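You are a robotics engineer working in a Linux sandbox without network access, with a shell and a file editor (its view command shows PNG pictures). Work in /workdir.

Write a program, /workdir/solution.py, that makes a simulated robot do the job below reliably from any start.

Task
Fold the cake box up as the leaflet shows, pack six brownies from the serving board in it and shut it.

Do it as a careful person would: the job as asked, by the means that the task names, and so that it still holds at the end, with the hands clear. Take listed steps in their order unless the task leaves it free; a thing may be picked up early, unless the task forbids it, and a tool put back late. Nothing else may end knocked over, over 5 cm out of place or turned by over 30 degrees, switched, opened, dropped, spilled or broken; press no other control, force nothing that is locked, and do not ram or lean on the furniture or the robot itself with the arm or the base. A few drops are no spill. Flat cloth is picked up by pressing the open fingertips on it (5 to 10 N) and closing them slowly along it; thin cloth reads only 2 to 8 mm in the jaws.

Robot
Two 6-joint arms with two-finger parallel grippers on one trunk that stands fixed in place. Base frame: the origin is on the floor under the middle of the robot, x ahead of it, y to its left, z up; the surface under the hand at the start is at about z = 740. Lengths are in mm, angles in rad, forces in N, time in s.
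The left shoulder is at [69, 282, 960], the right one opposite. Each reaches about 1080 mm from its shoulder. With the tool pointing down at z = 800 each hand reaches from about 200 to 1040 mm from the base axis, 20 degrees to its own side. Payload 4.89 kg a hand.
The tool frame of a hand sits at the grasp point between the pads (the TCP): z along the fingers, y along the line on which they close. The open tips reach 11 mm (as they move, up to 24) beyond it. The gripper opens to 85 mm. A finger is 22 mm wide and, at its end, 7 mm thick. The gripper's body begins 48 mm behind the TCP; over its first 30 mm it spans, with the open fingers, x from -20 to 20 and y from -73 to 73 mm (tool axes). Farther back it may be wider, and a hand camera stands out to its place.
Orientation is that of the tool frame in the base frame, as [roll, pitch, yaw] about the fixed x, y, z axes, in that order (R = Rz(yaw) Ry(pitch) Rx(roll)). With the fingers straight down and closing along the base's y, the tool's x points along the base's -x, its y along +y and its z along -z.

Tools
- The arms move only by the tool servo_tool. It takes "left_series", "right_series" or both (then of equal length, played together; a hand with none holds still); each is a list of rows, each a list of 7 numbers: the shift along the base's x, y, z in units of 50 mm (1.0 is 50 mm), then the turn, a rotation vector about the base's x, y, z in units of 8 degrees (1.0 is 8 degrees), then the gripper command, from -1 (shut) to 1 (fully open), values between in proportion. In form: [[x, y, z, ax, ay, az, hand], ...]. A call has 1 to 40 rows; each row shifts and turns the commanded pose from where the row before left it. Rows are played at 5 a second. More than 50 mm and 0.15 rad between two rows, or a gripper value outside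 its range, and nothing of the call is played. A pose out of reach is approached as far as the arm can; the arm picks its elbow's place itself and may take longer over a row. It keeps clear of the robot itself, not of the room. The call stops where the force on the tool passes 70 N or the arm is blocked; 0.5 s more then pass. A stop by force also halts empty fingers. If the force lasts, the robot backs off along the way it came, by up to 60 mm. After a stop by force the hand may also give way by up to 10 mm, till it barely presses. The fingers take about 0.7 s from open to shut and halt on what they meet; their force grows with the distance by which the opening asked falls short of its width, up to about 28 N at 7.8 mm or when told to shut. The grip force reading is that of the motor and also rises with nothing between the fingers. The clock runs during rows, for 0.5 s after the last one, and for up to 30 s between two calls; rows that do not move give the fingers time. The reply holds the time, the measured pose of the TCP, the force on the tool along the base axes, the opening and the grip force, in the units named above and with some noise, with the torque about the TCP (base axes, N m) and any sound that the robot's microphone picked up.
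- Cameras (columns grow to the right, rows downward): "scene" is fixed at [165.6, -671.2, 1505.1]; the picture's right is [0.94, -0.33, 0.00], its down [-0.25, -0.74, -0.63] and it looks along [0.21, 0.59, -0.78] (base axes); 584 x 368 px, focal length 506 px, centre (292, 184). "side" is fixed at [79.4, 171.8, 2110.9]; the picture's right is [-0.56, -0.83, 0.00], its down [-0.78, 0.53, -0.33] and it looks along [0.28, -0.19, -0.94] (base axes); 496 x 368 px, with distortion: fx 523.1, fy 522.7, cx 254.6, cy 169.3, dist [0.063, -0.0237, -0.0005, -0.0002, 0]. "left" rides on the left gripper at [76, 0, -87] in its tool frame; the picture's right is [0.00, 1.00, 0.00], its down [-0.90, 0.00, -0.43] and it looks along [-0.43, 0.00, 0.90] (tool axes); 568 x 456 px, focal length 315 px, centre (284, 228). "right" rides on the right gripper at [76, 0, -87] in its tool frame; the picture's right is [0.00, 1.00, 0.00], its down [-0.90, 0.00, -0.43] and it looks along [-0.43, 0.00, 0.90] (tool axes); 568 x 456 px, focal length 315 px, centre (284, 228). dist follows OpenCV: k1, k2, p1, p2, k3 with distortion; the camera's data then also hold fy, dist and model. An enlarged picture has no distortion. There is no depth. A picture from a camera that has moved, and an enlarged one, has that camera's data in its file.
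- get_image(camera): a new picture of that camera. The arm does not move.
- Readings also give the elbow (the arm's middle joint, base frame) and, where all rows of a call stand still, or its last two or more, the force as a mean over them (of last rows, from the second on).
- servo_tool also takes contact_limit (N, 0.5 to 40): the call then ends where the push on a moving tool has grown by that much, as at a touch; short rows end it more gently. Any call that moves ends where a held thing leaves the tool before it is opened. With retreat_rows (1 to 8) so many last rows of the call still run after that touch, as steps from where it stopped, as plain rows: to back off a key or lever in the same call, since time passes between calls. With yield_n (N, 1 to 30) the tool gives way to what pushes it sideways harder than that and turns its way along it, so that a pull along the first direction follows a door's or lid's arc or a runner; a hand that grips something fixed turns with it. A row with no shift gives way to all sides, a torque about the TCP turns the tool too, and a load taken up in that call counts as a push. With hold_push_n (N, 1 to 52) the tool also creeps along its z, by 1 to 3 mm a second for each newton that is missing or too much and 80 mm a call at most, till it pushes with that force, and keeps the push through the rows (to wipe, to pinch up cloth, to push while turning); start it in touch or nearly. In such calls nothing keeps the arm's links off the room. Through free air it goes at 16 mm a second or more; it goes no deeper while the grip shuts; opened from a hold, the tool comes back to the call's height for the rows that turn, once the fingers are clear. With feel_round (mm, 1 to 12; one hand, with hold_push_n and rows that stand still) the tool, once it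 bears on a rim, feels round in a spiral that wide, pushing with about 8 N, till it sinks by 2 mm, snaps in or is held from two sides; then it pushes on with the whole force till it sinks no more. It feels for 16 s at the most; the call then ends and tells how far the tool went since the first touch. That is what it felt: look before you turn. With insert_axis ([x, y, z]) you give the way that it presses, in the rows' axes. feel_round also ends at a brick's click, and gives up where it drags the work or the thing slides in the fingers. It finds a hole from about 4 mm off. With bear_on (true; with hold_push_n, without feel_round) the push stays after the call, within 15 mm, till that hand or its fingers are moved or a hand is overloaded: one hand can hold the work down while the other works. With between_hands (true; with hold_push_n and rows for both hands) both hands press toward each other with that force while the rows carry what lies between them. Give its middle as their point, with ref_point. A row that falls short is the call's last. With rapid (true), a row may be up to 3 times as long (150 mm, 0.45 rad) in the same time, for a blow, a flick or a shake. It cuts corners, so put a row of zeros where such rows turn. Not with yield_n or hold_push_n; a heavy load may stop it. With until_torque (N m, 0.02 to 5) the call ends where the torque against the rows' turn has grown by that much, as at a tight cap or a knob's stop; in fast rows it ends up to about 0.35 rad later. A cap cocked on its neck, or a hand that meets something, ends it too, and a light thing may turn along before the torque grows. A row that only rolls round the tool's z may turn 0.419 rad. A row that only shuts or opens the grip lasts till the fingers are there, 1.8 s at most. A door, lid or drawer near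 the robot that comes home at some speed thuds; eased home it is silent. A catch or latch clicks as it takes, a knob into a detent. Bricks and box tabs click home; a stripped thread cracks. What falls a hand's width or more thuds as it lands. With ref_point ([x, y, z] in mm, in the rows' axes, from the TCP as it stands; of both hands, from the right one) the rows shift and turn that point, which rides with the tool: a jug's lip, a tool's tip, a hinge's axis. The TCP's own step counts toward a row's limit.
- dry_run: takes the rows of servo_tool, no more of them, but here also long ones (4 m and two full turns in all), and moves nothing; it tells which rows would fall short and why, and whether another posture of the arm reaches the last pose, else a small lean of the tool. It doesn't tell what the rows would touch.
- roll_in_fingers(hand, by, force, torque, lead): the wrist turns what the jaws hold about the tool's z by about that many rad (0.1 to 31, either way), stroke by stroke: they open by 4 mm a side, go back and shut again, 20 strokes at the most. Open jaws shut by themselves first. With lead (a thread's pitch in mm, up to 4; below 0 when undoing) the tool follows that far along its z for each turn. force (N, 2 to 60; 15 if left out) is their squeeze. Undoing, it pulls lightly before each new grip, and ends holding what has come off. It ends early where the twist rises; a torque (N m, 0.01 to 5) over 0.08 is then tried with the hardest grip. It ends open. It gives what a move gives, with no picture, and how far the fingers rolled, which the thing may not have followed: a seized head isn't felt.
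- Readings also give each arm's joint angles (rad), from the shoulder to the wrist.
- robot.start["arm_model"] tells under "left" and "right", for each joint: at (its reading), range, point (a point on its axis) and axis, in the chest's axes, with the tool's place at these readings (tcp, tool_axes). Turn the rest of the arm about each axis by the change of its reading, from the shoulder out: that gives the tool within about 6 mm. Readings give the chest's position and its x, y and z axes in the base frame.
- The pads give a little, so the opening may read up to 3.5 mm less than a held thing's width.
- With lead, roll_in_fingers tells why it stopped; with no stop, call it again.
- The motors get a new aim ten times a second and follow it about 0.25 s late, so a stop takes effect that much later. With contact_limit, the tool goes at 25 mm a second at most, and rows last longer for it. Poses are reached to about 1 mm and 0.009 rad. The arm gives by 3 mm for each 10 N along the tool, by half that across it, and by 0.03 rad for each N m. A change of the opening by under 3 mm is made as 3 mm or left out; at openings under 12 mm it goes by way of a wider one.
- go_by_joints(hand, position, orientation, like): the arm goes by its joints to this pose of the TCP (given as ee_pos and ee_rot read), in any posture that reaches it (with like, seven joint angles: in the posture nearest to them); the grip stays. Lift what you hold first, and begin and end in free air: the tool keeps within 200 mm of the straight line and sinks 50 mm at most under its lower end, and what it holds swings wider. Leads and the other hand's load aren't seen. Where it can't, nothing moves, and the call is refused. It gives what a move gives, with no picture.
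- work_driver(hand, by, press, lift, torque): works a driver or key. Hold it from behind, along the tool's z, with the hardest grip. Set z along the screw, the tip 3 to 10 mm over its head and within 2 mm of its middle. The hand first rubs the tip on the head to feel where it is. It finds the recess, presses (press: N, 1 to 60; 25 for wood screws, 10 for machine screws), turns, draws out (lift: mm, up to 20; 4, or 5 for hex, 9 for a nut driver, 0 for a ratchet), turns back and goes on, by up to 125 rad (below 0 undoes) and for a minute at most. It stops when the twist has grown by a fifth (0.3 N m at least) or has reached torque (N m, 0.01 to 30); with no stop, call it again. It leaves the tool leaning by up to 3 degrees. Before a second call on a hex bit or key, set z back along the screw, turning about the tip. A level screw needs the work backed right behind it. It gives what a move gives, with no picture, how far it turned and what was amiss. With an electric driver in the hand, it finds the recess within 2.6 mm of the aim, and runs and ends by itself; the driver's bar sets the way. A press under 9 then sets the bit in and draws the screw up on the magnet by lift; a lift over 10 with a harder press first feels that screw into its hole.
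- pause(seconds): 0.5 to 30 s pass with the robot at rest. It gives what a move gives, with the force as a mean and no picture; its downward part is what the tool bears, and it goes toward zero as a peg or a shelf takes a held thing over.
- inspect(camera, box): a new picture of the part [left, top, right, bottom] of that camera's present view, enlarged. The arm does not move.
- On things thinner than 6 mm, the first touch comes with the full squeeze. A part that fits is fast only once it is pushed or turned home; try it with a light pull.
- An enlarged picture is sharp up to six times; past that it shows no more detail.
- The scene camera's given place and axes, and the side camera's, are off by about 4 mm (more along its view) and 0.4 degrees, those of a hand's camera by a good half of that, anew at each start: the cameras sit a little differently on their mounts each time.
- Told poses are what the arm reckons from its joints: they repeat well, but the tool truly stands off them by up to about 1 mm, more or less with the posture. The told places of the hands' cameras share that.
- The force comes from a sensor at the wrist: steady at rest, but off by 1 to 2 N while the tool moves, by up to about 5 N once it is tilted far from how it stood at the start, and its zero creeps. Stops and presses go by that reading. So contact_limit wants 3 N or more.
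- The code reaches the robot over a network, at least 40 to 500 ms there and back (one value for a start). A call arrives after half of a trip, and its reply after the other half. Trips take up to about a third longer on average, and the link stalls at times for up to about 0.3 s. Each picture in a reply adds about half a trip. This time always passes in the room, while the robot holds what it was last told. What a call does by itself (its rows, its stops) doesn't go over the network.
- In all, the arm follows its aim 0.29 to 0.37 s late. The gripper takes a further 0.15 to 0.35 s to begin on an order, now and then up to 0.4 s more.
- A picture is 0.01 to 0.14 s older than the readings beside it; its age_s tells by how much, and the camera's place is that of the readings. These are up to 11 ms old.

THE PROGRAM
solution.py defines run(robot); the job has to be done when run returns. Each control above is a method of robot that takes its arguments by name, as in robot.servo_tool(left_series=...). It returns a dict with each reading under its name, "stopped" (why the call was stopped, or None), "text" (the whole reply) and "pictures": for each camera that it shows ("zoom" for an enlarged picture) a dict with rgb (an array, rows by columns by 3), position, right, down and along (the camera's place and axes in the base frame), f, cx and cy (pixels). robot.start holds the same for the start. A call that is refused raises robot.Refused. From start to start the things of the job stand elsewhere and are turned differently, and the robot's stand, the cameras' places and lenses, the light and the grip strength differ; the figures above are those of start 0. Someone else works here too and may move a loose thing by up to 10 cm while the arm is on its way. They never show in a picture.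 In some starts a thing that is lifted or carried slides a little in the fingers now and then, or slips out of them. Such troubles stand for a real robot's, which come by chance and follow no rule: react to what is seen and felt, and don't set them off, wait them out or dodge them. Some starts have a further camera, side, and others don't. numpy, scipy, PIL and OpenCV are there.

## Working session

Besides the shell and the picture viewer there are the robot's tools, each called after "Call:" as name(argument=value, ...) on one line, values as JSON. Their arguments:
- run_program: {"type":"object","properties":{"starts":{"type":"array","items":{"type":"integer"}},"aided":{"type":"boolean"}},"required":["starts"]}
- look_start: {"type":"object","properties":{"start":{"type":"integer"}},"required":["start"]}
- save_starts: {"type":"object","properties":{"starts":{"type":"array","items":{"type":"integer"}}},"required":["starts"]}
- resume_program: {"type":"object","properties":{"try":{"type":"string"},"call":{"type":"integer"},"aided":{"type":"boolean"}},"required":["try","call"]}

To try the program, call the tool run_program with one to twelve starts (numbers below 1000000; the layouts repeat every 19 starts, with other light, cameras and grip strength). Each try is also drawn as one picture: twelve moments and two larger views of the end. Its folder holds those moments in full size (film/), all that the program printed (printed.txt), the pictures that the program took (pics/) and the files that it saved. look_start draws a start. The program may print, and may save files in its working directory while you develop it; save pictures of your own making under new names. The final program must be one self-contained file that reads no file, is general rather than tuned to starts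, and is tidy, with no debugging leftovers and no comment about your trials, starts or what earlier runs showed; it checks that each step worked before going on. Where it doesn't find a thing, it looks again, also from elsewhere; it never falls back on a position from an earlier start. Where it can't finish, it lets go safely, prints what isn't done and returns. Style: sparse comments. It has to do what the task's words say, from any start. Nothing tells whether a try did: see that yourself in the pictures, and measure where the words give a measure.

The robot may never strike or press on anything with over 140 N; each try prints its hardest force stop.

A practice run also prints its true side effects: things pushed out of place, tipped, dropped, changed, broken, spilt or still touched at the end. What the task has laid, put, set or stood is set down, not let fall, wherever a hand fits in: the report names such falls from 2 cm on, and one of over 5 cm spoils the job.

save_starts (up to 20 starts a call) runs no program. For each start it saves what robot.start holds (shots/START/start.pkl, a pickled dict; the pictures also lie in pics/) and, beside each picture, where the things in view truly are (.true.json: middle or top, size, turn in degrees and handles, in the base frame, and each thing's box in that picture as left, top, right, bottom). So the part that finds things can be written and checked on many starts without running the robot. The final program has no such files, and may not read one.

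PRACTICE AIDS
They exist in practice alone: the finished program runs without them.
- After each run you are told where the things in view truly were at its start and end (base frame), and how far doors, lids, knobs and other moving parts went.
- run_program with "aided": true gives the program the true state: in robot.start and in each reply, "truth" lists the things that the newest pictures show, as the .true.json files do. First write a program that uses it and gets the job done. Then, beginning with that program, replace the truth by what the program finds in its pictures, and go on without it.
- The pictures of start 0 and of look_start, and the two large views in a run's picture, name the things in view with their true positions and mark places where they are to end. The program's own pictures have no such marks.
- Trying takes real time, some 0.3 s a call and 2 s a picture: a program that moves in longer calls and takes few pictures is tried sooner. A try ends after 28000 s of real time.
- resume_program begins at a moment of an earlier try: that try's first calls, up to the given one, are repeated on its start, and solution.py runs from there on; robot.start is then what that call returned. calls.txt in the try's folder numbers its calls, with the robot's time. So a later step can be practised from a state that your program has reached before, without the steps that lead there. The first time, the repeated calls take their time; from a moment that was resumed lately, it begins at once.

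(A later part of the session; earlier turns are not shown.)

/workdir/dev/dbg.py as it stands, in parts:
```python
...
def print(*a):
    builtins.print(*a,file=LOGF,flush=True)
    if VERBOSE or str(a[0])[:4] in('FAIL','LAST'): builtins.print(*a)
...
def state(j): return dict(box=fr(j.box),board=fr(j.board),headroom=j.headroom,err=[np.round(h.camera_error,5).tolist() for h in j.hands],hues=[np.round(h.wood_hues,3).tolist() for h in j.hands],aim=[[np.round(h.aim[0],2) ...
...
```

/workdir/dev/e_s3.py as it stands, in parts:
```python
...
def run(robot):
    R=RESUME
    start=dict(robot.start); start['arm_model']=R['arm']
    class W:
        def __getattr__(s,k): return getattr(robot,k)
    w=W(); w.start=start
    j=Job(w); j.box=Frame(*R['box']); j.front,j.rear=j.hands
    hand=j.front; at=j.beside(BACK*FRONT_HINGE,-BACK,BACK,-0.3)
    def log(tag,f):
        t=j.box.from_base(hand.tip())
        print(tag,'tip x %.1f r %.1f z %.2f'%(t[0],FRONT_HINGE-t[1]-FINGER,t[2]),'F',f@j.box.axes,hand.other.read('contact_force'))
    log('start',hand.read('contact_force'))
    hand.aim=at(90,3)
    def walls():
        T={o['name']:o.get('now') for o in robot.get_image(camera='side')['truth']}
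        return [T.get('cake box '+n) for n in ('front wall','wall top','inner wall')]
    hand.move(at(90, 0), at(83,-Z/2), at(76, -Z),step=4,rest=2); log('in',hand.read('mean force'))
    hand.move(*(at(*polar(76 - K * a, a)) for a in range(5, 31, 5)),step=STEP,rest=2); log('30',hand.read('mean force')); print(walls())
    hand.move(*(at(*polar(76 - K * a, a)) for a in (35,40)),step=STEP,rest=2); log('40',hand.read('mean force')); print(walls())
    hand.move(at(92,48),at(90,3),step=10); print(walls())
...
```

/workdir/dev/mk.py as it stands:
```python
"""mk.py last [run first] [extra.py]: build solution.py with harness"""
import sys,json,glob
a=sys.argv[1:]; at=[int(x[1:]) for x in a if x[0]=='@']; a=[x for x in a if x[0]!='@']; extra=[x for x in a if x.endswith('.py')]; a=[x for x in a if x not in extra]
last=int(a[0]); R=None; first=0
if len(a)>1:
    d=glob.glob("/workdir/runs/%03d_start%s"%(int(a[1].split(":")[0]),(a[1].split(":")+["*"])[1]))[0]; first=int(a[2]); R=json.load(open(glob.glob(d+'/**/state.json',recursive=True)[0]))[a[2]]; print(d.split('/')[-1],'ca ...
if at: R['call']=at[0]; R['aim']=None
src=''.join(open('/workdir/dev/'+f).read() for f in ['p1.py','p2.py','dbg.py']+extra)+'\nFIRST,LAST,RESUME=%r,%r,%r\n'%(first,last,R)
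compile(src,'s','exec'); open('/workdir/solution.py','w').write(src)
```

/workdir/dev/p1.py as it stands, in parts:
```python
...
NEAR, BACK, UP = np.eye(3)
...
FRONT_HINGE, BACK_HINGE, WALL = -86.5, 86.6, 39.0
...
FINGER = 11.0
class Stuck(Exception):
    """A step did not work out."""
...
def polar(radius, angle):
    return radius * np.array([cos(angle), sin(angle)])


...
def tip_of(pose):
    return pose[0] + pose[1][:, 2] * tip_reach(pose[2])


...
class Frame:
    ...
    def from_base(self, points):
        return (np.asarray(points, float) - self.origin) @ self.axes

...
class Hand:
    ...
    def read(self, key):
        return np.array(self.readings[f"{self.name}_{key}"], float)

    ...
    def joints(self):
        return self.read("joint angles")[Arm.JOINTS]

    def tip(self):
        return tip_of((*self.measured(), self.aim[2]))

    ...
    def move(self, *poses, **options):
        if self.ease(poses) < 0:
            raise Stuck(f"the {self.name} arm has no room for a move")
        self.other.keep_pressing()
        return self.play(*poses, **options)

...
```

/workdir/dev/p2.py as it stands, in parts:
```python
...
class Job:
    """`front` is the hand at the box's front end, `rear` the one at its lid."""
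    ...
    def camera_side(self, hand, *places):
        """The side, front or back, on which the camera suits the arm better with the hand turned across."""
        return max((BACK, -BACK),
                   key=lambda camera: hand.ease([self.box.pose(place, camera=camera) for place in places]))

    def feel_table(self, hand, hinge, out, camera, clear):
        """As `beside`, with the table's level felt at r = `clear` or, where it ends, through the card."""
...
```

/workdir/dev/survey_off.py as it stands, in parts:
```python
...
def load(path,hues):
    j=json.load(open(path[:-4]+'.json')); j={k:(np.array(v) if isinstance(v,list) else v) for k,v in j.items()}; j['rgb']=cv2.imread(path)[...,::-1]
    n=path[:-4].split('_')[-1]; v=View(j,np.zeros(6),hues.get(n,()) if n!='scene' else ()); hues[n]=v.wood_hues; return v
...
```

Call:
run_program(starts=[342,345,334,335,304,310,323,306], aided=true)

```text
start 342: the program ran to its end; ended at 336 s after 134 calls; force stops 1, the hardest at 70 N; side effects: brownie box is still touched; picture: runs/206_start342/film.png
truly, at the start (base frame, mm): cake box middle [374.0, -56.0, 742.0], turned 175.0 degrees; brownie middle [551.0, 113.0, 759.0], turned -96.0 degrees; cake box inside top [373.0, -57.0, 743.0], turned 175.0 degrees; brownie middle [552.0, 40.0, 759.0], turned -91.0 degrees; brownie middle [551.0, 185.0, 759.0], turned -89.0 degrees; brownie middle [545.0, -175.0, 759.0], turned -90.0 degrees; brownie middle [544.0, -31.0, 759.0], turned -87.0 degrees; brownie middle [544.0, -103.0, 759.0], turned -94.0 degrees; leaflet middle [737.0, -6.0, 873.0], turned -89.0 degrees; serving board middle [550.0, 5.0, 744.0], turned -92.0 degrees; snowman head middle [553.0, 413.0, 767.0],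 turned -90.0 degrees; fir tree middle [649.0, 438.0, 790.0], turned -90.0 degrees; cake box left front ear middle [484.0, 42.0, 742.0], turned to -0.0 degrees (shut 90.0, open 0.0); fence panel middle [605.0, 438.0, 766.0], turned -90.0 degrees; cake box left lid wing middle [446.0, -273.0, 741.0], turned to 0.0 degrees (shut 90.0, open 0.0); cake box inner wall middle [387.0, 95.0, 742.0], turned to 0.0 degrees (shut 90.0, open 0.0)
truly, at the end (base frame, mm): cake box middle [355.0, 57.0, 741.0], turned 180.0 degrees; brownie middle [551.0, 113.0, 759.0], turned -96.0 degrees; cake box inside top [355.0, 56.0, 743.0], turned 180.0 degrees; brownie middle [552.0, 40.0, 759.0], turned -91.0 degrees; brownie middle [551.0, 185.0, 759.0], turned -89.0 degrees; brownie middle [545.0, -175.0, 759.0], turned -90.0 degrees; brownie middle [544.0, -31.0, 759.0], turned -87.0 degrees; brownie middle [544.0, -103.0, 759.0], turned -94.0 degrees; cake box inner wall middle [356.0, 209.0, 742.0], turned to -0.1 degrees (shut 90.0, open 0.0); cake box back wall middle [355.0, -49.0, 742.0], turned to 0.1 degrees (shut 90.0, open 0.0); cake box wall top middle [356.0, 187.0, 742.0], turned to 0.0 degrees (shut 90.0, open 0.0); cake box left back ear middle [415.0, -30.0, 762.0], turned to 80.7 degrees (shut 90.0, open 0.0); cake box right back ear middle [294.0, -29.0, 762.0], turned to 79.5 degrees (shut 90.0, open 0.0); cake box front wall middle [356.0, 164.0, 742.0], turned to 0.2 degrees (shut 90.0, open 0.0); cake box left side middle [437.0, 57.0, 761.0], turned to 88.0 degrees (shut 90.0, open 0.0); cake box right side middle [273.0, 58.0, 761.0], turned to 87.2 degrees (shut 90.0, open 0.0)
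truly, parts that move: cake box left front ear turns from 90 (shut) to 0 (open) degrees: -0 at the start, -45.5 to 154.8 on the way, 80.3 at the end; cake box left lid wing turns from 90 (shut) to 0 (open) degrees: 0 at the start, 0 to 0 on the way, 0 at the end; cake box inner wall turns from 90 (shut) to 0 (open) degrees: 0 at the start, -0.1 to 0 on the way, -0.1 at the end; cake box left back ear turns from 90 (shut) to 0 (open) degrees: 0 at the start, -45.4 to 157.1 on the way, 80.7 at the end; cake box lid flap turns from 90 (shut) to 0 (open) degrees: -0 at the start, -0 to -0 on the way, -0 at the end; cake box lid turns from 90 (shut) to 0 (open) degrees: 0.1 at the start, -0.4 to 0.2 on the way, -0.4 at the end; cake box wall top turns from 90 (shut) to 0 (open) degrees: 0 at the start, 0 to 0 on the way, 0 at the end; cake box front wall turns from 90 (shut) to 0 (open) degrees: -0 at the start, -0 to 0.2 on the way, 0.2 at the end
panel 46 True; panel 85 True; FAIL Stuck('the left hand was stopped: stopped in row 6 (left hand): the force on the tool passed its limit at 70 N (the readings are from after the stop); the commanded pose is now the measured one') call 134 Lbe=81 Ls=88 Rbe=80 Rs=87 [('roll_front', 987), ('crease_front', 950), ('lift_front_edge', 941), ('move', 277), ('play', 300)]

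start 345: the program ran to its end; ended at 940 s after 433 calls; force stops 0; side effects: none; picture: runs/206_start345/film.png
truly, at the start (base frame, mm): cake box middle [659.0, 134.0, 741.0], turned 113.0 degrees; brownie middle [728.0, -92.0, 759.0], turned -136.0 degrees; cake box inside top [658.0, 133.0, 743.0], turned 113.0 degrees; brownie middle [671.0, -136.0, 759.0], turned -132.0 degrees; brownie middle [779.0, -40.0, 759.0], turned -141.0 degrees; brownie middle [569.0, -238.0, 759.0], turned -135.0 degrees; brownie middle [620.0, -187.0, 759.0], turned -139.0 degrees; brownie middle [830.0, 11.0, 759.0], turned -134.0 degrees; cake box right side middle [620.0, 227.0, 741.0], turned to 0.0 degrees (shut 90.0, open 0.0); leaflet middle [879.0, -260.0, 873.0], turned -141.0 degrees; cake box right back ear middle [523.0, 186.0, 741.0], turned to 0.0 degrees (shut 90.0, open 0.0); cake box right front ear middle [719.0, 269.0, 741.0], turned to 0.0 degrees (shut 90.0, open 0.0); serving board middle [701.0, -115.0, 744.0], turned -137.0 degrees; cake box back wall middle [562.0, 93.0, 741.0], turned to -0.0 degrees (shut 90.0, open 0.0); cake box front wall middle [757.0, 175.0, 741.0], turned to -0.0 degrees (shut 90.0, open 0.0); cake box wall top middle [778.0, 184.0, 741.0], turned to 0.0 degrees (shut 90.0, open 0.0)
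truly, at the end (base frame, mm): cake box middle [649.0, 106.0, 741.0], turned 134.0 degrees; brownie middle [638.0, 160.0, 754.0], turned -136.0 degrees; cake box inside top [648.0, 105.0, 743.0], turned 134.0 degrees; brownie middle [670.0, 127.0, 754.0], turned -135.0 degrees; brownie middle [702.0, 95.0, 754.0], turned -135.0 degrees; brownie middle [595.0, 118.0, 754.0], turned -136.0 degrees; brownie middle [627.0, 85.0, 754.0], turned -136.0 degrees; brownie middle [660.0, 52.0, 754.0], turned -135.0 degrees; cake box right side middle [592.0, 165.0, 761.0], turned to 89.1 degrees (shut 90.0, open 0.0)
truly, parts that move: cake box right side turns from 90 (shut) to 0 (open) degrees: 0 at the start, 0 to 152.2 on the way, 89.1 at the end; cake box right back ear turns from 90 (shut) to 0 (open) degrees: 0 at the start, -50 to 157 on the way, 89.2 at the end; cake box right front ear turns from 90 (shut) to 0 (open) degrees: 0 at the start, -50 to 156 on the way, 89.5 at the end; cake box back wall turns from 90 (shut) to 0 (open) degrees: -0 at the start, -0.1 to 90.7 on the way, 86.8 at the end; cake box front wall turns from 90 (shut) to 0 (open) degrees: -0 at the start, -0.1 to 91 on the way, 89.2 at the end; cake box wall top turns from 90 (shut) to 0 (open) degrees: 0 at the start, 0 to 104.1 on the way, 91.7 at the end; cake box right lid wing turns from 90 (shut) to 0 (open) degrees: 0 at the start, 0 to 172 on the way, 92.1 at the end; cake box left lid wing turns from 90 (shut) to 0 (open) degrees: 0 at the start, 0 to 172 on the way, 92.3 at the end
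panel 46 True; panel 85 True; lift [-0.1, 13.0, 0.8]; seat 2; panel 206 True; panel 217 True; panel 228 True; LAST 8 shutting the box call 433 t940 Rs=89

start 334: the program ran to its end; ended at 935 s after 437 calls; force stops 0; side effects: none; picture: runs/206_start334/film.png
truly, at the start (base frame, mm): cake box middle [423.0, -108.0, 741.0], turned -147.0 degrees; brownie middle [634.0, 181.0, 759.0], turned -83.0 degrees; cake box inside top [424.0, -109.0, 743.0], turned -147.0 degrees; brownie middle [664.0, -178.0, 759.0], turned -84.0 degrees; brownie middle [648.0, -35.0, 759.0], turned -81.0 degrees; brownie middle [649.0, 37.0, 759.0], turned -85.0 degrees; brownie middle [656.0, -107.0, 759.0], turned -88.0 degrees; brownie middle [642.0, 109.0, 759.0], turned -90.0 degrees; snowman head middle [653.0, 413.0, 767.0], turned -90.0 degrees; fir tree middle [749.0, 438.0, 790.0], turned -90.0 degrees; cake box lid flap middle [590.0, -361.0, 741.0], turned to 0.0 degrees (shut 90.0, open 0.0); fence panel middle [705.0, 438.0, 766.0], turned -90.0 degrees; cake box lid middle [537.0, -281.0, 741.0], turned to 0.0 degrees (shut 90.0, open 0.0); snowman body middle [653.0, 463.0, 766.0], turned -90.0 degrees; cake box right lid wing middle [462.0, -333.0, 741.0], turned to 0.0 degrees (shut 90.0, open 0.0); cake box left lid wing middle [615.0, -232.0, 741.0], turned to 0.0 degrees (shut 90.0, open 0.0)
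truly, at the end (base frame, mm): cake box middle [460.0, 2.0, 741.0], turned -176.0 degrees; brownie middle [412.0, 28.0, 754.0], turned -85.0 degrees; cake box inside top [460.0, 1.0, 743.0], turned -176.0 degrees; brownie middle [458.0, 31.0, 754.0], turned -86.0 degrees; brownie middle [503.0, 36.0, 754.0], turned -85.0 degrees; brownie middle [415.0, -34.0, 754.0], turned -86.0 degrees; brownie middle [463.0, -30.0, 754.0], turned -86.0 degrees; brownie middle [508.0, -27.0, 754.0], turned -85.0 degrees; wafer roll middle [594.0, 485.0, 762.0], turned 0.0 degrees; snowman head middle [653.0, 413.0, 767.0], turned -90.0 degrees; snowman body middle [653.0, 463.0, 766.0], turned -90.0 degrees; cake box wall top middle [453.0, 86.0, 780.0], turned to 92.1 degrees (shut 90.0, open 0.0); candy stick middle [653.0, 511.0, 776.0], turned -90.0 degrees; cake box front wall middle [453.0, 89.0, 761.0], turned to 89.2 degrees (shut 90.0, open 0.0); cake box back wall middle [467.0, -85.0, 761.0], turned to 86.8 degrees (shut 90.0, open 0.0); cake box left front ear middle [510.0, 90.0, 761.0], turned to 89.5 degrees (shut 90.0, open 0.0)
truly, parts that move: cake box lid flap turns from 90 (shut) to 0 (open) degrees: 0 at the start, 0 to 103.1 on the way, 85.5 at the end; cake box lid turns from 90 (shut) to 0 (open) degrees: 0 at the start, -1.1 to 93.8 on the way, 93.8 at the end; cake box right lid wing turns from 90 (shut) to 0 (open) degrees: 0 at the start, 0 to 172 on the way, 92.5 at the end; cake box left lid wing turns from 90 (shut) to 0 (open) degrees: 0 at the start, 0 to 172 on the way, 92.3 at the end; cake box back wall turns from 90 (shut) to 0 (open) degrees: -0 at the start, -0.1 to 90.6 on the way, 86.8 at the end; cake box right back ear turns from 90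 (shut) to 0 (open) degrees: 0 at the start, -32.6 to 153.3 on the way, 89.2 at the end; cake box left back ear turns from 90 (shut) to 0 (open) degrees: 0 at the start, -36.7 to 158.1 on the way, 89.2 at the end; cake box left front ear turns from 90 (shut) to 0 (open) degrees: 0 at the start, -36.7 to 155.9 on the way, 89.5 at the end
panel 50 True; panel 89 True; lift [0.1, 3.6, 15.4]; seat 2; panel 209 True; panel 220 True; panel 231 True; LAST 8 shutting the box call 437 t935 bw=87 fw=89 Lfe=90 wtop=92

start 335: the program ran to its end; ended at 1046 s after 472 calls; force stops 0; side effects: none; picture: runs/206_start335/film.png
truly, at the start (base frame, mm): cake box middle [529.0, -12.0, 741.0], turned 113.0 degrees; brownie middle [822.0, 1.0, 759.0], turned -129.0 degrees; cake box inside top [528.0, -12.0, 743.0], turned 113.0 degrees; brownie middle [677.0, -159.0, 759.0], turned -127.0 degrees; brownie middle [776.0, -54.0, 759.0], turned -136.0 degrees; brownie middle [730.0, -110.0, 759.0], turned -131.0 degrees; brownie middle [585.0, -270.0, 759.0], turned -130.0 degrees; brownie middle [631.0, -215.0, 759.0], turned -134.0 degrees; cake box right front ear middle [589.0, 123.0, 741.0], turned to 0.0 degrees (shut 90.0, open 0.0); cake box inner wall middle [669.0, 47.0, 741.0], turned to 0.0 degrees (shut 90.0, open 0.0); cake box wall top middle [648.0, 38.0, 741.0], turned to 0.0 degrees (shut 90.0, open 0.0); leaflet middle [798.0, -289.0, 873.0], turned -138.0 degrees; cake box front wall middle [627.0, 29.0, 741.0], turned to -0.0 degrees (shut 90.0, open 0.0); cake box right side middle [490.0, 82.0, 741.0], turned to 0.0 degrees (shut 90.0, open 0.0); cake box left front ear middle [667.0, -63.0, 741.0], turned to 0.0 degrees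 (shut 90.0, open 0.0); cake box left side middle [568.0, -105.0, 741.0], turned to 0.0 degrees (shut 90.0, open 0.0)
truly, at the end (base frame, mm): cake box middle [662.0, 112.0, 741.0], turned 140.0 degrees; brownie middle [646.0, 166.0, 754.0], turned -130.0 degrees; cake box inside top [661.0, 111.0, 743.0], turned 140.0 degrees; brownie middle [682.0, 137.0, 754.0], turned -130.0 degrees; brownie middle [717.0, 107.0, 754.0], turned -131.0 degrees; brownie middle [608.0, 121.0, 754.0], turned -130.0 degrees; brownie middle [643.0, 91.0, 754.0], turned -130.0 degrees; brownie middle [679.0, 59.0, 754.0], turned -130.0 degrees; leaflet middle [798.0, -289.0, 873.0], turned -138.0 degrees
truly, parts that move: cake box right front ear turns from 90 (shut) to 0 (open) degrees: 0 at the start, -59 to 158.7 on the way, 89.5 at the end; cake box inner wall turns from 90 (shut) to 0 (open) degrees: 0 at the start, -2.2 to 108.2 on the way, 87.3 at the end; cake box wall top turns from 90 (shut) to 0 (open) degrees: 0 at the start, 0 to 106.2 on the way, 91.6 at the end; cake box front wall turns from 90 (shut) to 0 (open) degrees: -0 at the start, -0 to 91.1 on the way, 89.2 at the end; cake box right side turns from 90 (shut) to 0 (open) degrees: 0 at the start, 0 to 154.8 on the way, 89.2 at the end; cake box left front ear turns from 90 (shut) to 0 (open) degrees: 0 at the start, -27.5 to 155.7 on the way, 89.5 at the end; cake box left side turns from 90 (shut) to 0 (open) degrees: 0 at the start, 0 to 146.2 on the way, 89.2 at the end; cake box left back ear turns from 90 (shut) to 0 (open) degrees: 0 at the start, -27.5 to 151.7 on the way, 89.2 at the end
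panel 48 True; panel 87 True; lift [0.0, 13.7, 0.8]; seat 2; panel 207 True; panel 218 True; panel 229 True; LAST 8 shutting the box call 472 t1046

start 304: the program ran to its end; ended at 343 s after 134 calls; force stops 1, the hardest at 70 N; side effects: brownie box is still touched; picture: runs/206_start304/film.png
truly, at the start (base frame, mm): cake box middle [374.0, -56.0, 742.0], turned 175.0 degrees; brownie middle [551.0, 113.0, 759.0], turned -96.0 degrees; cake box inside top [373.0, -57.0, 743.0], turned 175.0 degrees; brownie middle [552.0, 41.0, 759.0], turned -91.0 degrees; brownie middle [551.0, 185.0, 759.0], turned -89.0 degrees; brownie middle [545.0, -175.0, 759.0], turned -90.0 degrees; brownie middle [544.0, -31.0, 759.0], turned -87.0 degrees; brownie middle [544.0, -103.0, 759.0], turned -94.0 degrees; fir tree middle [649.0, 438.0, 790.0], turned -90.0 degrees; snowman head middle [553.0, 413.0, 767.0], turned -90.0 degrees; fence panel middle [605.0, 438.0, 766.0], turned -90.0 degrees; snowman body middle [553.0, 463.0, 766.0], turned -90.0 degrees; candy stick middle [553.0, 511.0, 776.0], turned -90.0 degrees; slotted rack middle [565.0, 485.0, 750.0], turned -90.0 degrees; fir tree middle [649.0, 532.0, 790.0], turned -90.0 degrees; wafer roll middle [494.0, 485.0, 762.0], turned 0.0 degrees
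truly, at the end (base frame, mm): cake box middle [352.0, 60.0, 741.0], turned 179.0 degrees; brownie middle [551.0, 113.0, 759.0], turned -96.0 degrees; cake box inside top [352.0, 58.0, 743.0], turned 179.0 degrees; brownie middle [552.0, 41.0, 759.0], turned -91.0 degrees; brownie middle [551.0, 185.0, 759.0], turned -89.0 degrees; brownie middle [545.0, -175.0, 759.0], turned -90.0 degrees; brownie middle [544.0, -31.0, 759.0], turned -87.0 degrees; brownie middle [544.0, -103.0, 759.0], turned -94.0 degrees; cake box inner wall middle [354.0, 211.0, 742.0], turned to 0.0 degrees (shut 90.0, open 0.0); cake box back wall middle [351.0, -47.0, 742.0], turned to 0.2 degrees (shut 90.0, open 0.0); cake box wall top middle [354.0, 189.0, 742.0], turned to 0.0 degrees (shut 90.0, open 0.0); cake box right back ear middle [291.0, -26.0, 762.0], turned to 81.0 degrees (shut 90.0, open 0.0); cake box left back ear middle [412.0, -28.0, 762.0], turned to 79.7 degrees (shut 90.0, open 0.0); cake box front wall middle [353.0, 166.0, 742.0], turned to 0.1 degrees (shut 90.0, open 0.0); cake box right side middle [270.0, 61.0, 761.0], turned to 86.6 degrees (shut 90.0, open 0.0); cake box left side middle [435.0, 59.0, 761.0], turned to 87.2 degrees (shut 90.0, open 0.0)
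truly, parts that move: cake box left lid wing turns from 90 (shut) to 0 (open) degrees: 0 at the start, 0 to 0 on the way, 0 at the end; cake box left back ear turns from 90 (shut) to 0 (open) degrees: 0 at the start, -36.3 to 153.8 on the way, 79.7 at the end; cake box inner wall turns from 90 (shut) to 0 (open) degrees: 0 at the start, 0 to 0 on the way, 0 at the end; cake box wall top turns from 90 (shut) to 0 (open) degrees: 0 at the start, 0 to 0 on the way, 0 at the end; cake box front wall turns from 90 (shut) to 0 (open) degrees: -0 at the start, -0 to 0.5 on the way, 0.1 at the end; cake box left front ear turns from 90 (shut) to 0 (open) degrees: -0 at the start, -36.4 to 154.8 on the way, 80.3 at the end; cake box right front ear turns from 90 (shut) to 0 (open) degrees: -0 at the start, -33.4 to 155.1 on the way, 80.5 at the end; cake box back wall turns from 90 (shut) to 0 (open) degrees: -0.1 at the start, -0.7 to 0.5 on the way, 0.2 at the end
panel 46 True; panel 85 True; FAIL Stuck('the left hand was stopped: stopped in row 6 (left hand): the force on the tool passed its limit at 70 N (the readings are from after the stop); the commanded pose is now the measured one') call 134 Lbe=80 Ls=87 Rbe=81 Rs=87 [('roll_front', 987), ('crease_front', 950), ('lift_front_edge', 941), ('move', 277), ('play', 300)]

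start 310: the program ran to its end; ended at 1019 s after 446 calls; force stops 0; side effects: none; picture: runs/206_start310/film.png
truly, at the start (base frame, mm): cake box middle [414.0, 48.0, 741.0], turned 153.0 degrees; brownie middle [651.0, 30.0, 759.0], turned -86.0 degrees; cake box inside top [413.0, 46.0, 743.0], turned 153.0 degrees; brownie middle [644.0, 102.0, 759.0], turned -91.0 degrees; brownie middle [649.0, -42.0, 759.0], turned -82.0 degrees; brownie middle [636.0, 173.0, 759.0], turned -84.0 degrees; brownie middle [656.0, -114.0, 759.0], turned -89.0 degrees; brownie middle [664.0, -186.0, 759.0], turned -85.0 degrees; cake box inner wall middle [482.0, 183.0, 741.0], turned to 0.0 degrees (shut 90.0, open 0.0); cake box wall top middle [472.0, 163.0, 741.0], turned to 0.0 degrees (shut 90.0, open 0.0); cake box front wall middle [462.0, 143.0, 741.0], turned to -0.0 degrees (shut 90.0, open 0.0); snowman head middle [653.0, 413.0, 767.0], turned -90.0 degrees; cake box left front ear middle [552.0, 99.0, 741.0], turned to -0.0 degrees (shut 90.0, open 0.0); cake box right front ear middle [372.0, 189.0, 741.0], turned to 0.0 degrees (shut 90.0, open 0.0); snowman body middle [653.0, 463.0, 766.0], turned -90.0 degrees; wafer roll middle [595.0, 485.0, 762.0], turned 0.0 degrees
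truly, at the end (base frame, mm): cake box middle [459.0, -10.0, 741.0], turned -175.0 degrees; brownie middle [411.0, 17.0, 754.0], turned -85.0 degrees; cake box inside top [459.0, -11.0, 743.0], turned -175.0 degrees; brownie middle [456.0, 20.0, 754.0], turned -85.0 degrees; brownie middle [502.0, 24.0, 754.0], turned -85.0 degrees; brownie middle [416.0, -45.0, 754.0], turned -85.0 degrees; brownie middle [461.0, -41.0, 754.0], turned -85.0 degrees; brownie middle [507.0, -36.0, 754.0], turned -85.0 degrees; snowman head middle [653.0, 413.0, 767.0], turned -90.0 degrees; wafer roll middle [595.0, 485.0, 762.0], turned 0.0 degrees; snowman body middle [653.0, 463.0, 766.0], turned -90.0 degrees; cake box wall top middle [451.0, 74.0, 780.0], turned to 94.0 degrees (shut 90.0, open 0.0); cake box back wall middle [466.0, -97.0, 761.0], turned to 86.9 degrees (shut 90.0, open 0.0); candy stick middle [653.0, 511.0, 776.0], turned -90.0 degrees; cake box right back ear middle [407.0, -98.0, 761.0], turned to 89.2 degrees (shut 90.0, open 0.0); cake box front wall middle [451.0, 77.0, 761.0], turned to 89.3 degrees (shut 90.0, open 0.0)
truly, parts that move: cake box inner wall turns from 90 (shut) to 0 (open) degrees: 0 at the start, -2.9 to 107.9 on the way, 85 at the end; cake box wall top turns from 90 (shut) to 0 (open) degrees: 0 at the start, 0 to 108.7 on the way, 94 at the end; cake box front wall turns from 90 (shut) to 0 (open) degrees: -0 at the start, -0.1 to 91.1 on the way, 89.3 at the end; cake box left front ear turns from 90 (shut) to 0 (open) degrees: -0 at the start, -37.9 to 154.7 on the way, 89.5 at the end; cake box right front ear turns from 90 (shut) to 0 (open) degrees: 0 at the start, -30.8 to 156.5 on the way, 89.5 at the end; cake box left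 lid wing turns from 90 (shut) to 0 (open) degrees: 0 at the start, 0 to 172 on the way, 92.9 at the end; cake box left back ear turns from 90 (shut) to 0 (open) degrees: 0 at the start, -37.9 to 156.7 on the way, 89.2 at the end; cake box lid turns from 90 (shut) to 0 (open) degrees: 0 at the start, -0.7 to 94.4 on the way, 94.4 at the end
panel 46 True; panel 85 True; lift [0.5, 19.7, 1.0]; lift [5.9, 20.0, 1.3]; seat 2; panel 219 True; panel 230 True; panel 241 True; LAST 8 shutting the box call 446 t1019 bw=87 fw=89 Rbe=89 wtop=94

start 323: the program ran to its end; ended at 377 s after 142 calls; force stops 1, the hardest at 70 N; side effects: brownie box is still touched; picture: runs/206_start323/film.png
truly, at the start (base frame, mm): cake box middle [374.0, -56.0, 742.0], turned 175.0 degrees; brownie middle [551.0, 113.0, 759.0], turned -96.0 degrees; cake box inside top [373.0, -57.0, 743.0], turned 175.0 degrees; brownie middle [552.0, 40.0, 759.0], turned -91.0 degrees; brownie middle [551.0, 185.0, 759.0], turned -89.0 degrees; brownie middle [545.0, -175.0, 759.0], turned -90.0 degrees; brownie middle [544.0, -31.0, 759.0], turned -87.0 degrees; brownie middle [544.0, -103.0, 759.0], turned -94.0 degrees; cake box left lid wing middle [446.0, -273.0, 741.0], turned to 0.0 degrees (shut 90.0, open 0.0); cake box left back ear middle [465.0, -170.0, 742.0], turned to 0.0 degrees (shut 90.0, open 0.0); cake box lid middle [355.0, -262.0, 741.0], turned to 0.1 degrees (shut 90.0, open 0.0); cake box lid flap middle [347.0, -358.0, 741.0], turned to -0.0 degrees (shut 90.0, open 0.0); cake box back wall middle [364.0, -162.0, 742.0], turned to -0.1 degrees (shut 90.0, open 0.0); leaflet middle [737.0, -6.0, 873.0], turned -89.0 degrees; fir tree middle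 [649.0, 438.0, 790.0], turned -90.0 degrees; snowman head middle [553.0, 413.0, 767.0], turned -90.0 degrees
truly, at the end (base frame, mm): cake box middle [353.0, 59.0, 741.0], turned 179.0 degrees; brownie middle [551.0, 113.0, 759.0], turned -96.0 degrees; cake box inside top [353.0, 57.0, 743.0], turned 179.0 degrees; brownie middle [552.0, 40.0, 759.0], turned -91.0 degrees; brownie middle [551.0, 185.0, 759.0], turned -89.0 degrees; brownie middle [545.0, -175.0, 759.0], turned -90.0 degrees; brownie middle [544.0, -31.0, 759.0], turned -87.0 degrees; brownie middle [544.0, -103.0, 759.0], turned -94.0 degrees; cake box inner wall middle [356.0, 210.0, 742.0], turned to -0.1 degrees (shut 90.0, open 0.0); cake box back wall middle [351.0, -47.0, 741.0], turned to 0.0 degrees (shut 90.0, open 0.0); cake box wall top middle [355.0, 188.0, 742.0], turned to -0.0 degrees (shut 90.0, open 0.0); cake box right back ear middle [291.0, -27.0, 762.0], turned to 81.5 degrees (shut 90.0, open 0.0); cake box left back ear middle [412.0, -30.0, 762.0], turned to 79.8 degrees (shut 90.0, open 0.0); cake box front wall middle [355.0, 165.0, 742.0], turned to 0.1 degrees (shut 90.0, open 0.0); cake box right side middle [271.0, 60.0, 761.0], turned to 88.1 degrees (shut 90.0, open 0.0); cake box left side middle [436.0, 57.0, 761.0], turned to 86.3 degrees (shut 90.0, open 0.0)
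truly, parts that move: cake box left lid wing turns from 90 (shut) to 0 (open) degrees: 0 at the start, 0 to 0 on the way, 0 at the end; cake box left back ear turns from 90 (shut) to 0 (open) degrees: 0 at the start, -29.8 to 153.5 on the way, 79.8 at the end; cake box lid turns from 90 (shut) to 0 (open) degrees: 0.1 at the start, -0.4 to 0.1 on the way, -0.4 at the end; cake box lid flap turns from 90 (shut) to 0 (open) degrees: -0 at the start, -0 to -0 on the way, -0 at the end; cake box back wall turns from 90 (shut) to 0 (open) degrees: -0.1 at the start, -0.3 to 0.5 on the way, 0 at the end; cake box left side turns from 90 (shut) to 0 (open) degrees: -0 at the start, -0 to 147.1 on the way, 86.3 at the end; cake box right lid wing turns from 90 (shut) to 0 (open) degrees: 0 at the start, 0 to 0 on the way, 0 at the end; cake box inner wall turns from 90 (shut) to 0 (open) degrees: 0 at the start, -0.1 to 0 on the way, -0.1 at the end
panel 46 True; panel 85 True; FAIL Stuck('the left hand was stopped: stopped in row 6 (left hand): the force on the tool passed its limit at 70 N (the readings are from after the stop); the commanded pose is now the measured one') call 142 fw=1 Lbe=80 Ls=86 Rbe=82 Rs=88 [('roll_front', 987), ('crease_front', 950), ('lift_front_edge', 941), ('move', 277), ('play', 300)]

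start 306: the program ran to its end; ended at 1170 s after 453 calls; force stops 0; side effects: none; picture: runs/206_start306/film.png
truly, at the start (base frame, mm): cake box middle [568.0, 36.0, 741.0], turned 102.0 degrees; brownie middle [892.0, 58.0, 759.0], turned -134.0 degrees; cake box inside top [566.0, 36.0, 743.0], turned 102.0 degrees; brownie middle [791.0, -45.0, 759.0], turned -136.0 degrees; brownie middle [842.0, 7.0, 759.0], turned -141.0 degrees; brownie middle [734.0, -89.0, 759.0], turned -132.0 degrees; brownie middle [632.0, -191.0, 759.0], turned -135.0 degrees; brownie middle [683.0, -140.0, 759.0], turned -139.0 degrees; cake box right side middle [547.0, 136.0, 741.0], turned to 0.0 degrees (shut 90.0, open 0.0); cake box right front ear middle [652.0, 157.0, 741.0], turned to 0.0 degrees (shut 90.0, open 0.0); cake box right back ear middle [444.0, 114.0, 741.0], turned to 0.0 degrees (shut 90.0, open 0.0); cake box front wall middle [672.0, 58.0, 741.0], turned to -0.0 degrees (shut 90.0, open 0.0); cake box wall top middle [694.0, 63.0, 741.0], turned to -0.0 degrees (shut 90.0, open 0.0); cake box inner wall middle [716.0, 67.0, 741.0], turned to -0.0 degrees (shut 90.0, open 0.0); cake box back wall middle [464.0, 15.0, 741.0], turned to -0.0 degrees (shut 90.0, open 0.0); cake box right lid wing middle [344.0, 84.0, 741.0], turned to 0.0 degrees (shut 90.0, open 0.0)
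truly, at the end (base frame, mm): cake box middle [657.0, 95.0, 741.0], turned 135.0 degrees; brownie middle [646.0, 148.0, 754.0], turned -136.0 degrees; cake box inside top [656.0, 94.0, 743.0], turned 135.0 degrees; brownie middle [679.0, 116.0, 754.0], turned -135.0 degrees; brownie middle [711.0, 83.0, 754.0], turned 135.0 degrees; brownie middle [603.0, 106.0, 754.0], turned -135.0 degrees; brownie middle [635.0, 73.0, 754.0], turned -135.0 degrees; brownie middle [668.0, 40.0, 754.0], turned -135.0 degrees
truly, parts that move: cake box right side turns from 90 (shut) to 0 (open) degrees: 0 at the start, 0 to 157.1 on the way, 89.4 at the end; cake box right front ear turns from 90 (shut) to 0 (open) degrees: 0 at the start, -66.9 to 158.8 on the way, 89.5 at the end; cake box right back ear turns from 90 (shut) to 0 (open) degrees: 0 at the start, -66.9 to 158.4 on the way, 89.2 at the end; cake box front wall turns from 90 (shut) to 0 (open) degrees: -0 at the start, -0.1 to 90.8 on the way, 89.2 at the end; cake box wall top turns from 90 (shut) to 0 (open) degrees: -0 at the start, -0 to 106.6 on the way, 92.9 at the end; cake box inner wall turns from 90 (shut) to 0 (open) degrees: -0 at the start, -1.9 to 103.2 on the way, 86.1 at the end; cake box back wall turns from 90 (shut) to 0 (open) degrees: -0 at the start, -0.2 to 90.6 on the way, 86.8 at the end; cake box right lid wing turns from 90 (shut) to 0 (open) degrees: 0 at the start, 0 to 172 on the way, 93.2 at the end
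panel 48 True; panel 87 True; lift [0.2, 16.6, 0.9]; seat 2; panel 207 True; panel 218 True; panel 229 True; LAST 8 shutting the box call 453 t1170
```

```bash
cd /workdir; python - <<'E'
import json
print({k:v['call'] for k,v in json.load(open('runs/206_start342/state.json')).items()})
E
cat > dev/e_s6.py <<'E'

def _lift(self):
    hand = self.front; spy=self.robot
    camera = self.camera_side(hand, [0, -190, 0], [0, -150, 30])
    at = self.feel_table(hand, BACK * FRONT_HINGE, -BACK, camera, 90)
    lev=self.box.from_base(tip_of(at(0,0)))[2]; builtins.print('level %.1f'%lev,camera,hand.joints())
    for p in PTS:
        try: hand.move(at(*p),step=4,rest=2)
        except Stuck as e: builtins.print('STOP')
        f=hand.read('mean force')@self.box.axes; t=self.box.from_base(hand.tip())
        builtins.print(np.round(p,1),'x %.1f r %.1f z %.1f'%(t[0],FRONT_HINGE-t[1]-FINGER,t[2]-lev),'F',f,hand.read('moment')@self.box.axes*10)
    raise Stuck('end')
Job.lift_front_edge=_lift
PTS=[(90,0),(86.5,-.7),(83,-1.5),(79.5,-2.2),(76,-3),polar(75.6,2.5),polar(75.2,5),polar(74.5,10)]
E
python dev/mk.py 3 206:342 3 e_s6.py
```

```text
{'1': 21, '2': 88, '3': 129}
206_start342 call 129
```

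Call:
resume_program(try="206_start342", call=129)

```text
start 342: the program ran to its end; ended at 347 s after 13 calls; force stops 1, the hardest at 70 N; side effects: brownie box is still touched; brownie box inner is still touched; picture: runs/207_start342/film.png
truly, at the start (base frame, mm): cake box middle [374.0, -56.0, 742.0], turned 175.0 degrees; brownie middle [551.0, 113.0, 759.0], turned -96.0 degrees; cake box inside top [373.0, -57.0, 743.0], turned 175.0 degrees; brownie middle [552.0, 40.0, 759.0], turned -91.0 degrees; brownie middle [551.0, 185.0, 759.0], turned -89.0 degrees; brownie middle [545.0, -175.0, 759.0], turned -90.0 degrees; brownie middle [544.0, -31.0, 759.0], turned -87.0 degrees; brownie middle [544.0, -103.0, 759.0], turned -94.0 degrees; leaflet middle [737.0, -6.0, 873.0], turned -89.0 degrees; serving board middle [550.0, 5.0, 744.0], turned -92.0 degrees; snowman head middle [553.0, 413.0, 767.0], turned -90.0 degrees; fir tree middle [649.0, 438.0, 790.0], turned -90.0 degrees; cake box left front ear middle [484.0, 42.0, 742.0], turned to -0.0 degrees (shut 90.0, open 0.0); fence panel middle [605.0, 438.0, 766.0], turned -90.0 degrees; cake box left lid wing middle [446.0, -273.0, 741.0], turned to 0.0 degrees (shut 90.0, open 0.0); cake box inner wall middle [387.0, 95.0, 742.0], turned to 0.0 degrees (shut 90.0, open 0.0)
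truly, at the end (base frame, mm): cake box middle [355.0, 53.0, 741.0], turned -180.0 degrees; brownie middle [551.0, 113.0, 759.0], turned -96.0 degrees; cake box inside top [355.0, 51.0, 743.0], turned -180.0 degrees; brownie middle [552.0, 40.0, 759.0], turned -91.0 degrees; brownie middle [551.0, 185.0, 759.0], turned -89.0 degrees; brownie middle [545.0, -175.0, 759.0], turned -90.0 degrees; brownie middle [544.0, -31.0, 759.0], turned -87.0 degrees; brownie middle [544.0, -103.0, 759.0], turned -94.0 degrees; cake box inner wall middle [355.0, 204.0, 750.0], turned to 2.2 degrees (shut 90.0, open 0.0); cake box back wall middle [355.0, -53.0, 741.0], turned to 0.0 degrees (shut 90.0, open 0.0); cake box wall top middle [355.0, 182.0, 746.0], turned to 2.9 degrees (shut 90.0, open 0.0); cake box left back ear middle [415.0, -34.0, 762.0], turned to 80.7 degrees (shut 90.0, open 0.0); cake box right back ear middle [295.0, -35.0, 762.0], turned to 79.5 degrees (shut 90.0, open 0.0); cake box front wall middle [355.0, 159.0, 743.0], turned to 5.4 degrees (shut 90.0, open 0.0); cake box left side middle [437.0, 53.0, 761.0], turned to 88.0 degrees (shut 90.0, open 0.0); cake box right side middle [272.0, 53.0, 761.0], turned to 87.2 degrees (shut 90.0, open 0.0)
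truly, parts that move: cake box left front ear turns from 90 (shut) to 0 (open) degrees: -0 at the start, -45.5 to 154.8 on the way, 80.3 at the end; cake box left lid wing turns from 90 (shut) to 0 (open) degrees: 0 at the start, 0 to 0 on the way, 0 at the end; cake box inner wall turns from 90 (shut) to 0 (open) degrees: 0 at the start, 0 to 2.2 on the way, 2.2 at the end; cake box left back ear turns from 90 (shut) to 0 (open) degrees: 0 at the start, -45.4 to 157.1 on the way, 80.7 at the end; cake box lid flap turns from 90 (shut) to 0 (open) degrees: -0 at the start, -0 to -0 on the way, -0 at the end; cake box lid turns from 90 (shut) to 0 (open) degrees: 0.1 at the start, -0.4 to 0.2 on the way, -0.4 at the end; cake box wall top turns from 90 (shut) to 0 (open) degrees: 0 at the start, 0 to 2.9 on the way, 2.9 at the end; cake box front wall turns from 90 (shut) to 0 (open) degrees: -0 at the start, -0 to 5.4 on the way, 5.4 at the end
level 0.3 [0. 1. 0.] [0.1 0.2 2.6 2.8 1.6 1.7]
[90  0] x 0.4 r 90.2 z -0.2 F [-0.8  0.  -0.3] [ 0.  -0.7 -0.1]
[86.5 -0.7] x 0.2 r 86.9 z 0.0 F [-0.3 -1.2  2. ] [-0.1 -1.4 -0.2]
STOP
[83.  -1.5] x -0.3 r 83.1 z 0.4 F [ 1.2 -1.5  7.7] [-0.8 -2.1  0. ]
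[79.5 -2.2] x -0.2 r 82.0 z 0.0 F [-0.1 -6.6  9.2] [-0.9 -1.1 -0.2]
[76 -3] x -0.8 r 79.3 z -0.1 F [  0.7 -10.8  12.5] [-0.8 -1.5 -0.2]
[75.5  3.3] x 0.2 r 78.2 z 1.7 F [-0.4 -4.7 -1.1] [-0.5 -1.4 -0.1]
[74.9  6.6] x 0.3 r 76.7 z 5.1 F [-1.1 -4.7 -1.6] [-1.  -1.4 -0.1]
[73.4 12.9] x 0.2 r 75.8 z 11.3 F [-0.5 -4.9 -1.6] [-1.6 -0.9 -0.1]
FAIL Stuck('end') call 142  [('roll_front', 987), ('crease_front', 950), ('_lift', 1423)]
```

```bash
cd /workdir; sed -i 's/^Z,K,STEP=.*/Z,K,STEP=0,0.35,4/; s/hand.move(at(90, 0), at(83,-Z\/2)/hand.move(at(90, 0.3), at(83,0.15)/' dev/e_s3.py; python dev/mk.py 3 190:345 3 e_s3.py
```

```text
190_start345 call 123
```

Call:
resume_program(try="190_start345", call=126, aided=true)

```text
start 345: the program ran to its end; ended at 335 s after 7 calls; force stops 0; side effects: brownie box is still touched; picture: runs/208_start345/film.png
truly, at the start (base frame, mm): cake box middle [659.0, 134.0, 741.0], turned 113.0 degrees; brownie middle [728.0, -92.0, 759.0], turned -136.0 degrees; cake box inside top [658.0, 133.0, 743.0], turned 113.0 degrees; brownie middle [671.0, -136.0, 759.0], turned -132.0 degrees; brownie middle [779.0, -40.0, 759.0], turned -141.0 degrees; brownie middle [569.0, -238.0, 759.0], turned -135.0 degrees; brownie middle [620.0, -187.0, 759.0], turned -139.0 degrees; brownie middle [830.0, 11.0, 759.0], turned -134.0 degrees; cake box right side middle [620.0, 227.0, 741.0], turned to 0.0 degrees (shut 90.0, open 0.0); leaflet middle [879.0, -260.0, 873.0], turned -141.0 degrees; cake box right back ear middle [523.0, 186.0, 741.0], turned to 0.0 degrees (shut 90.0, open 0.0); cake box right front ear middle [719.0, 269.0, 741.0], turned to 0.0 degrees (shut 90.0, open 0.0); serving board middle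 [701.0, -115.0, 744.0], turned -137.0 degrees; cake box back wall middle [562.0, 93.0, 741.0], turned to -0.0 degrees (shut 90.0, open 0.0); cake box front wall middle [757.0, 175.0, 741.0], turned to -0.0 degrees (shut 90.0, open 0.0); cake box wall top middle [778.0, 184.0, 741.0], turned to 0.0 degrees (shut 90.0, open 0.0)
truly, at the end (base frame, mm): cake box middle [647.0, 105.0, 741.0], turned 134.0 degrees; brownie middle [728.0, -92.0, 759.0], turned -136.0 degrees; cake box inside top [646.0, 104.0, 743.0], turned 134.0 degrees; brownie middle [671.0, -136.0, 759.0], turned -132.0 degrees; brownie middle [779.0, -40.0, 759.0], turned -141.0 degrees; brownie middle [569.0, -238.0, 759.0], turned -135.0 degrees; brownie middle [620.0, -187.0, 759.0], turned -139.0 degrees; brownie middle [830.0, 11.0, 759.0], turned -134.0 degrees; cake box inner wall middle [755.0, 209.0, 749.0], turned to 16.3 degrees (shut 90.0, open 0.0); cake box back wall middle [570.0, 31.0, 741.0], turned to 0.5 degrees (shut 90.0, open 0.0); cake box right back ear middle [543.0, 88.0, 761.0], turned to 80.7 degrees (shut 90.0, open 0.0); cake box wall top middle [740.0, 195.0, 742.0], turned to 5.5 degrees (shut 90.0, open 0.0); cake box left back ear middle [626.0, 1.0, 762.0], turned to 79.7 degrees (shut 90.0, open 0.0); cake box front wall middle [724.0, 179.0, 741.0], turned to -0.1 degrees (shut 90.0, open 0.0); cake box right side middle [590.0, 164.0, 761.0], turned to 87.9 degrees (shut 90.0, open 0.0); cake box left side middle [704.0, 45.0, 761.0], turned to 85.7 degrees (shut 90.0, open 0.0)
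truly, parts that move: cake box right side turns from 90 (shut) to 0 (open) degrees: 0 at the start, 0 to 87.9 on the way, 87.9 at the end; cake box right back ear turns from 90 (shut) to 0 (open) degrees: 0 at the start, 0 to 80.8 on the way, 80.7 at the end; cake box right front ear turns from 90 (shut) to 0 (open) degrees: 0 at the start, 0 to 80.1 on the way, 80.1 at the end; cake box back wall turns from 90 (shut) to 0 (open) degrees: -0 at the start, -0 to 0.5 on the way, 0.5 at the end; cake box front wall turns from 90 (shut) to 0 (open) degrees: -0 at the start, -0.1 to 0.6 on the way, -0.1 at the end; cake box wall top turns from 90 (shut) to 0 (open) degrees: 0 at the start, 0 to 21.6 on the way, 5.5 at the end; cake box left back ear turns from 90 (shut) to 0 (open) degrees: 79.7 at the start, 79.7 to 79.7 on the way, 79.7 at the end; cake box left side turns from 90 (shut) to 0 (open) degrees: 85.7 at the start, 85.7 to 85.7 on the way, 85.7 at the end
start tip x -1.0 r 89.9 z 2.80 F [0.1 1.4 0. ] [-1.5 -2.  39. ]
in tip x -0.2 r 81.6 z 0.90 F [ -2.1 -10.   -0.1] [-1.5 -2.5 39.6]
30 tip x -0.3 r 60.7 z 36.30 F [ 1.7 -6.9  5.1] [-1.5 -3.1 39.2]
[-0.1, 21.6, 40.5]
40 tip x -1.1 r 48.2 z 39.80 F [-0.3  0.6 -1.4] [-1.9 -2.7 39.6]
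[-0.1, 5.5, 16.3]
[-0.1, 5.5, 16.3]
```

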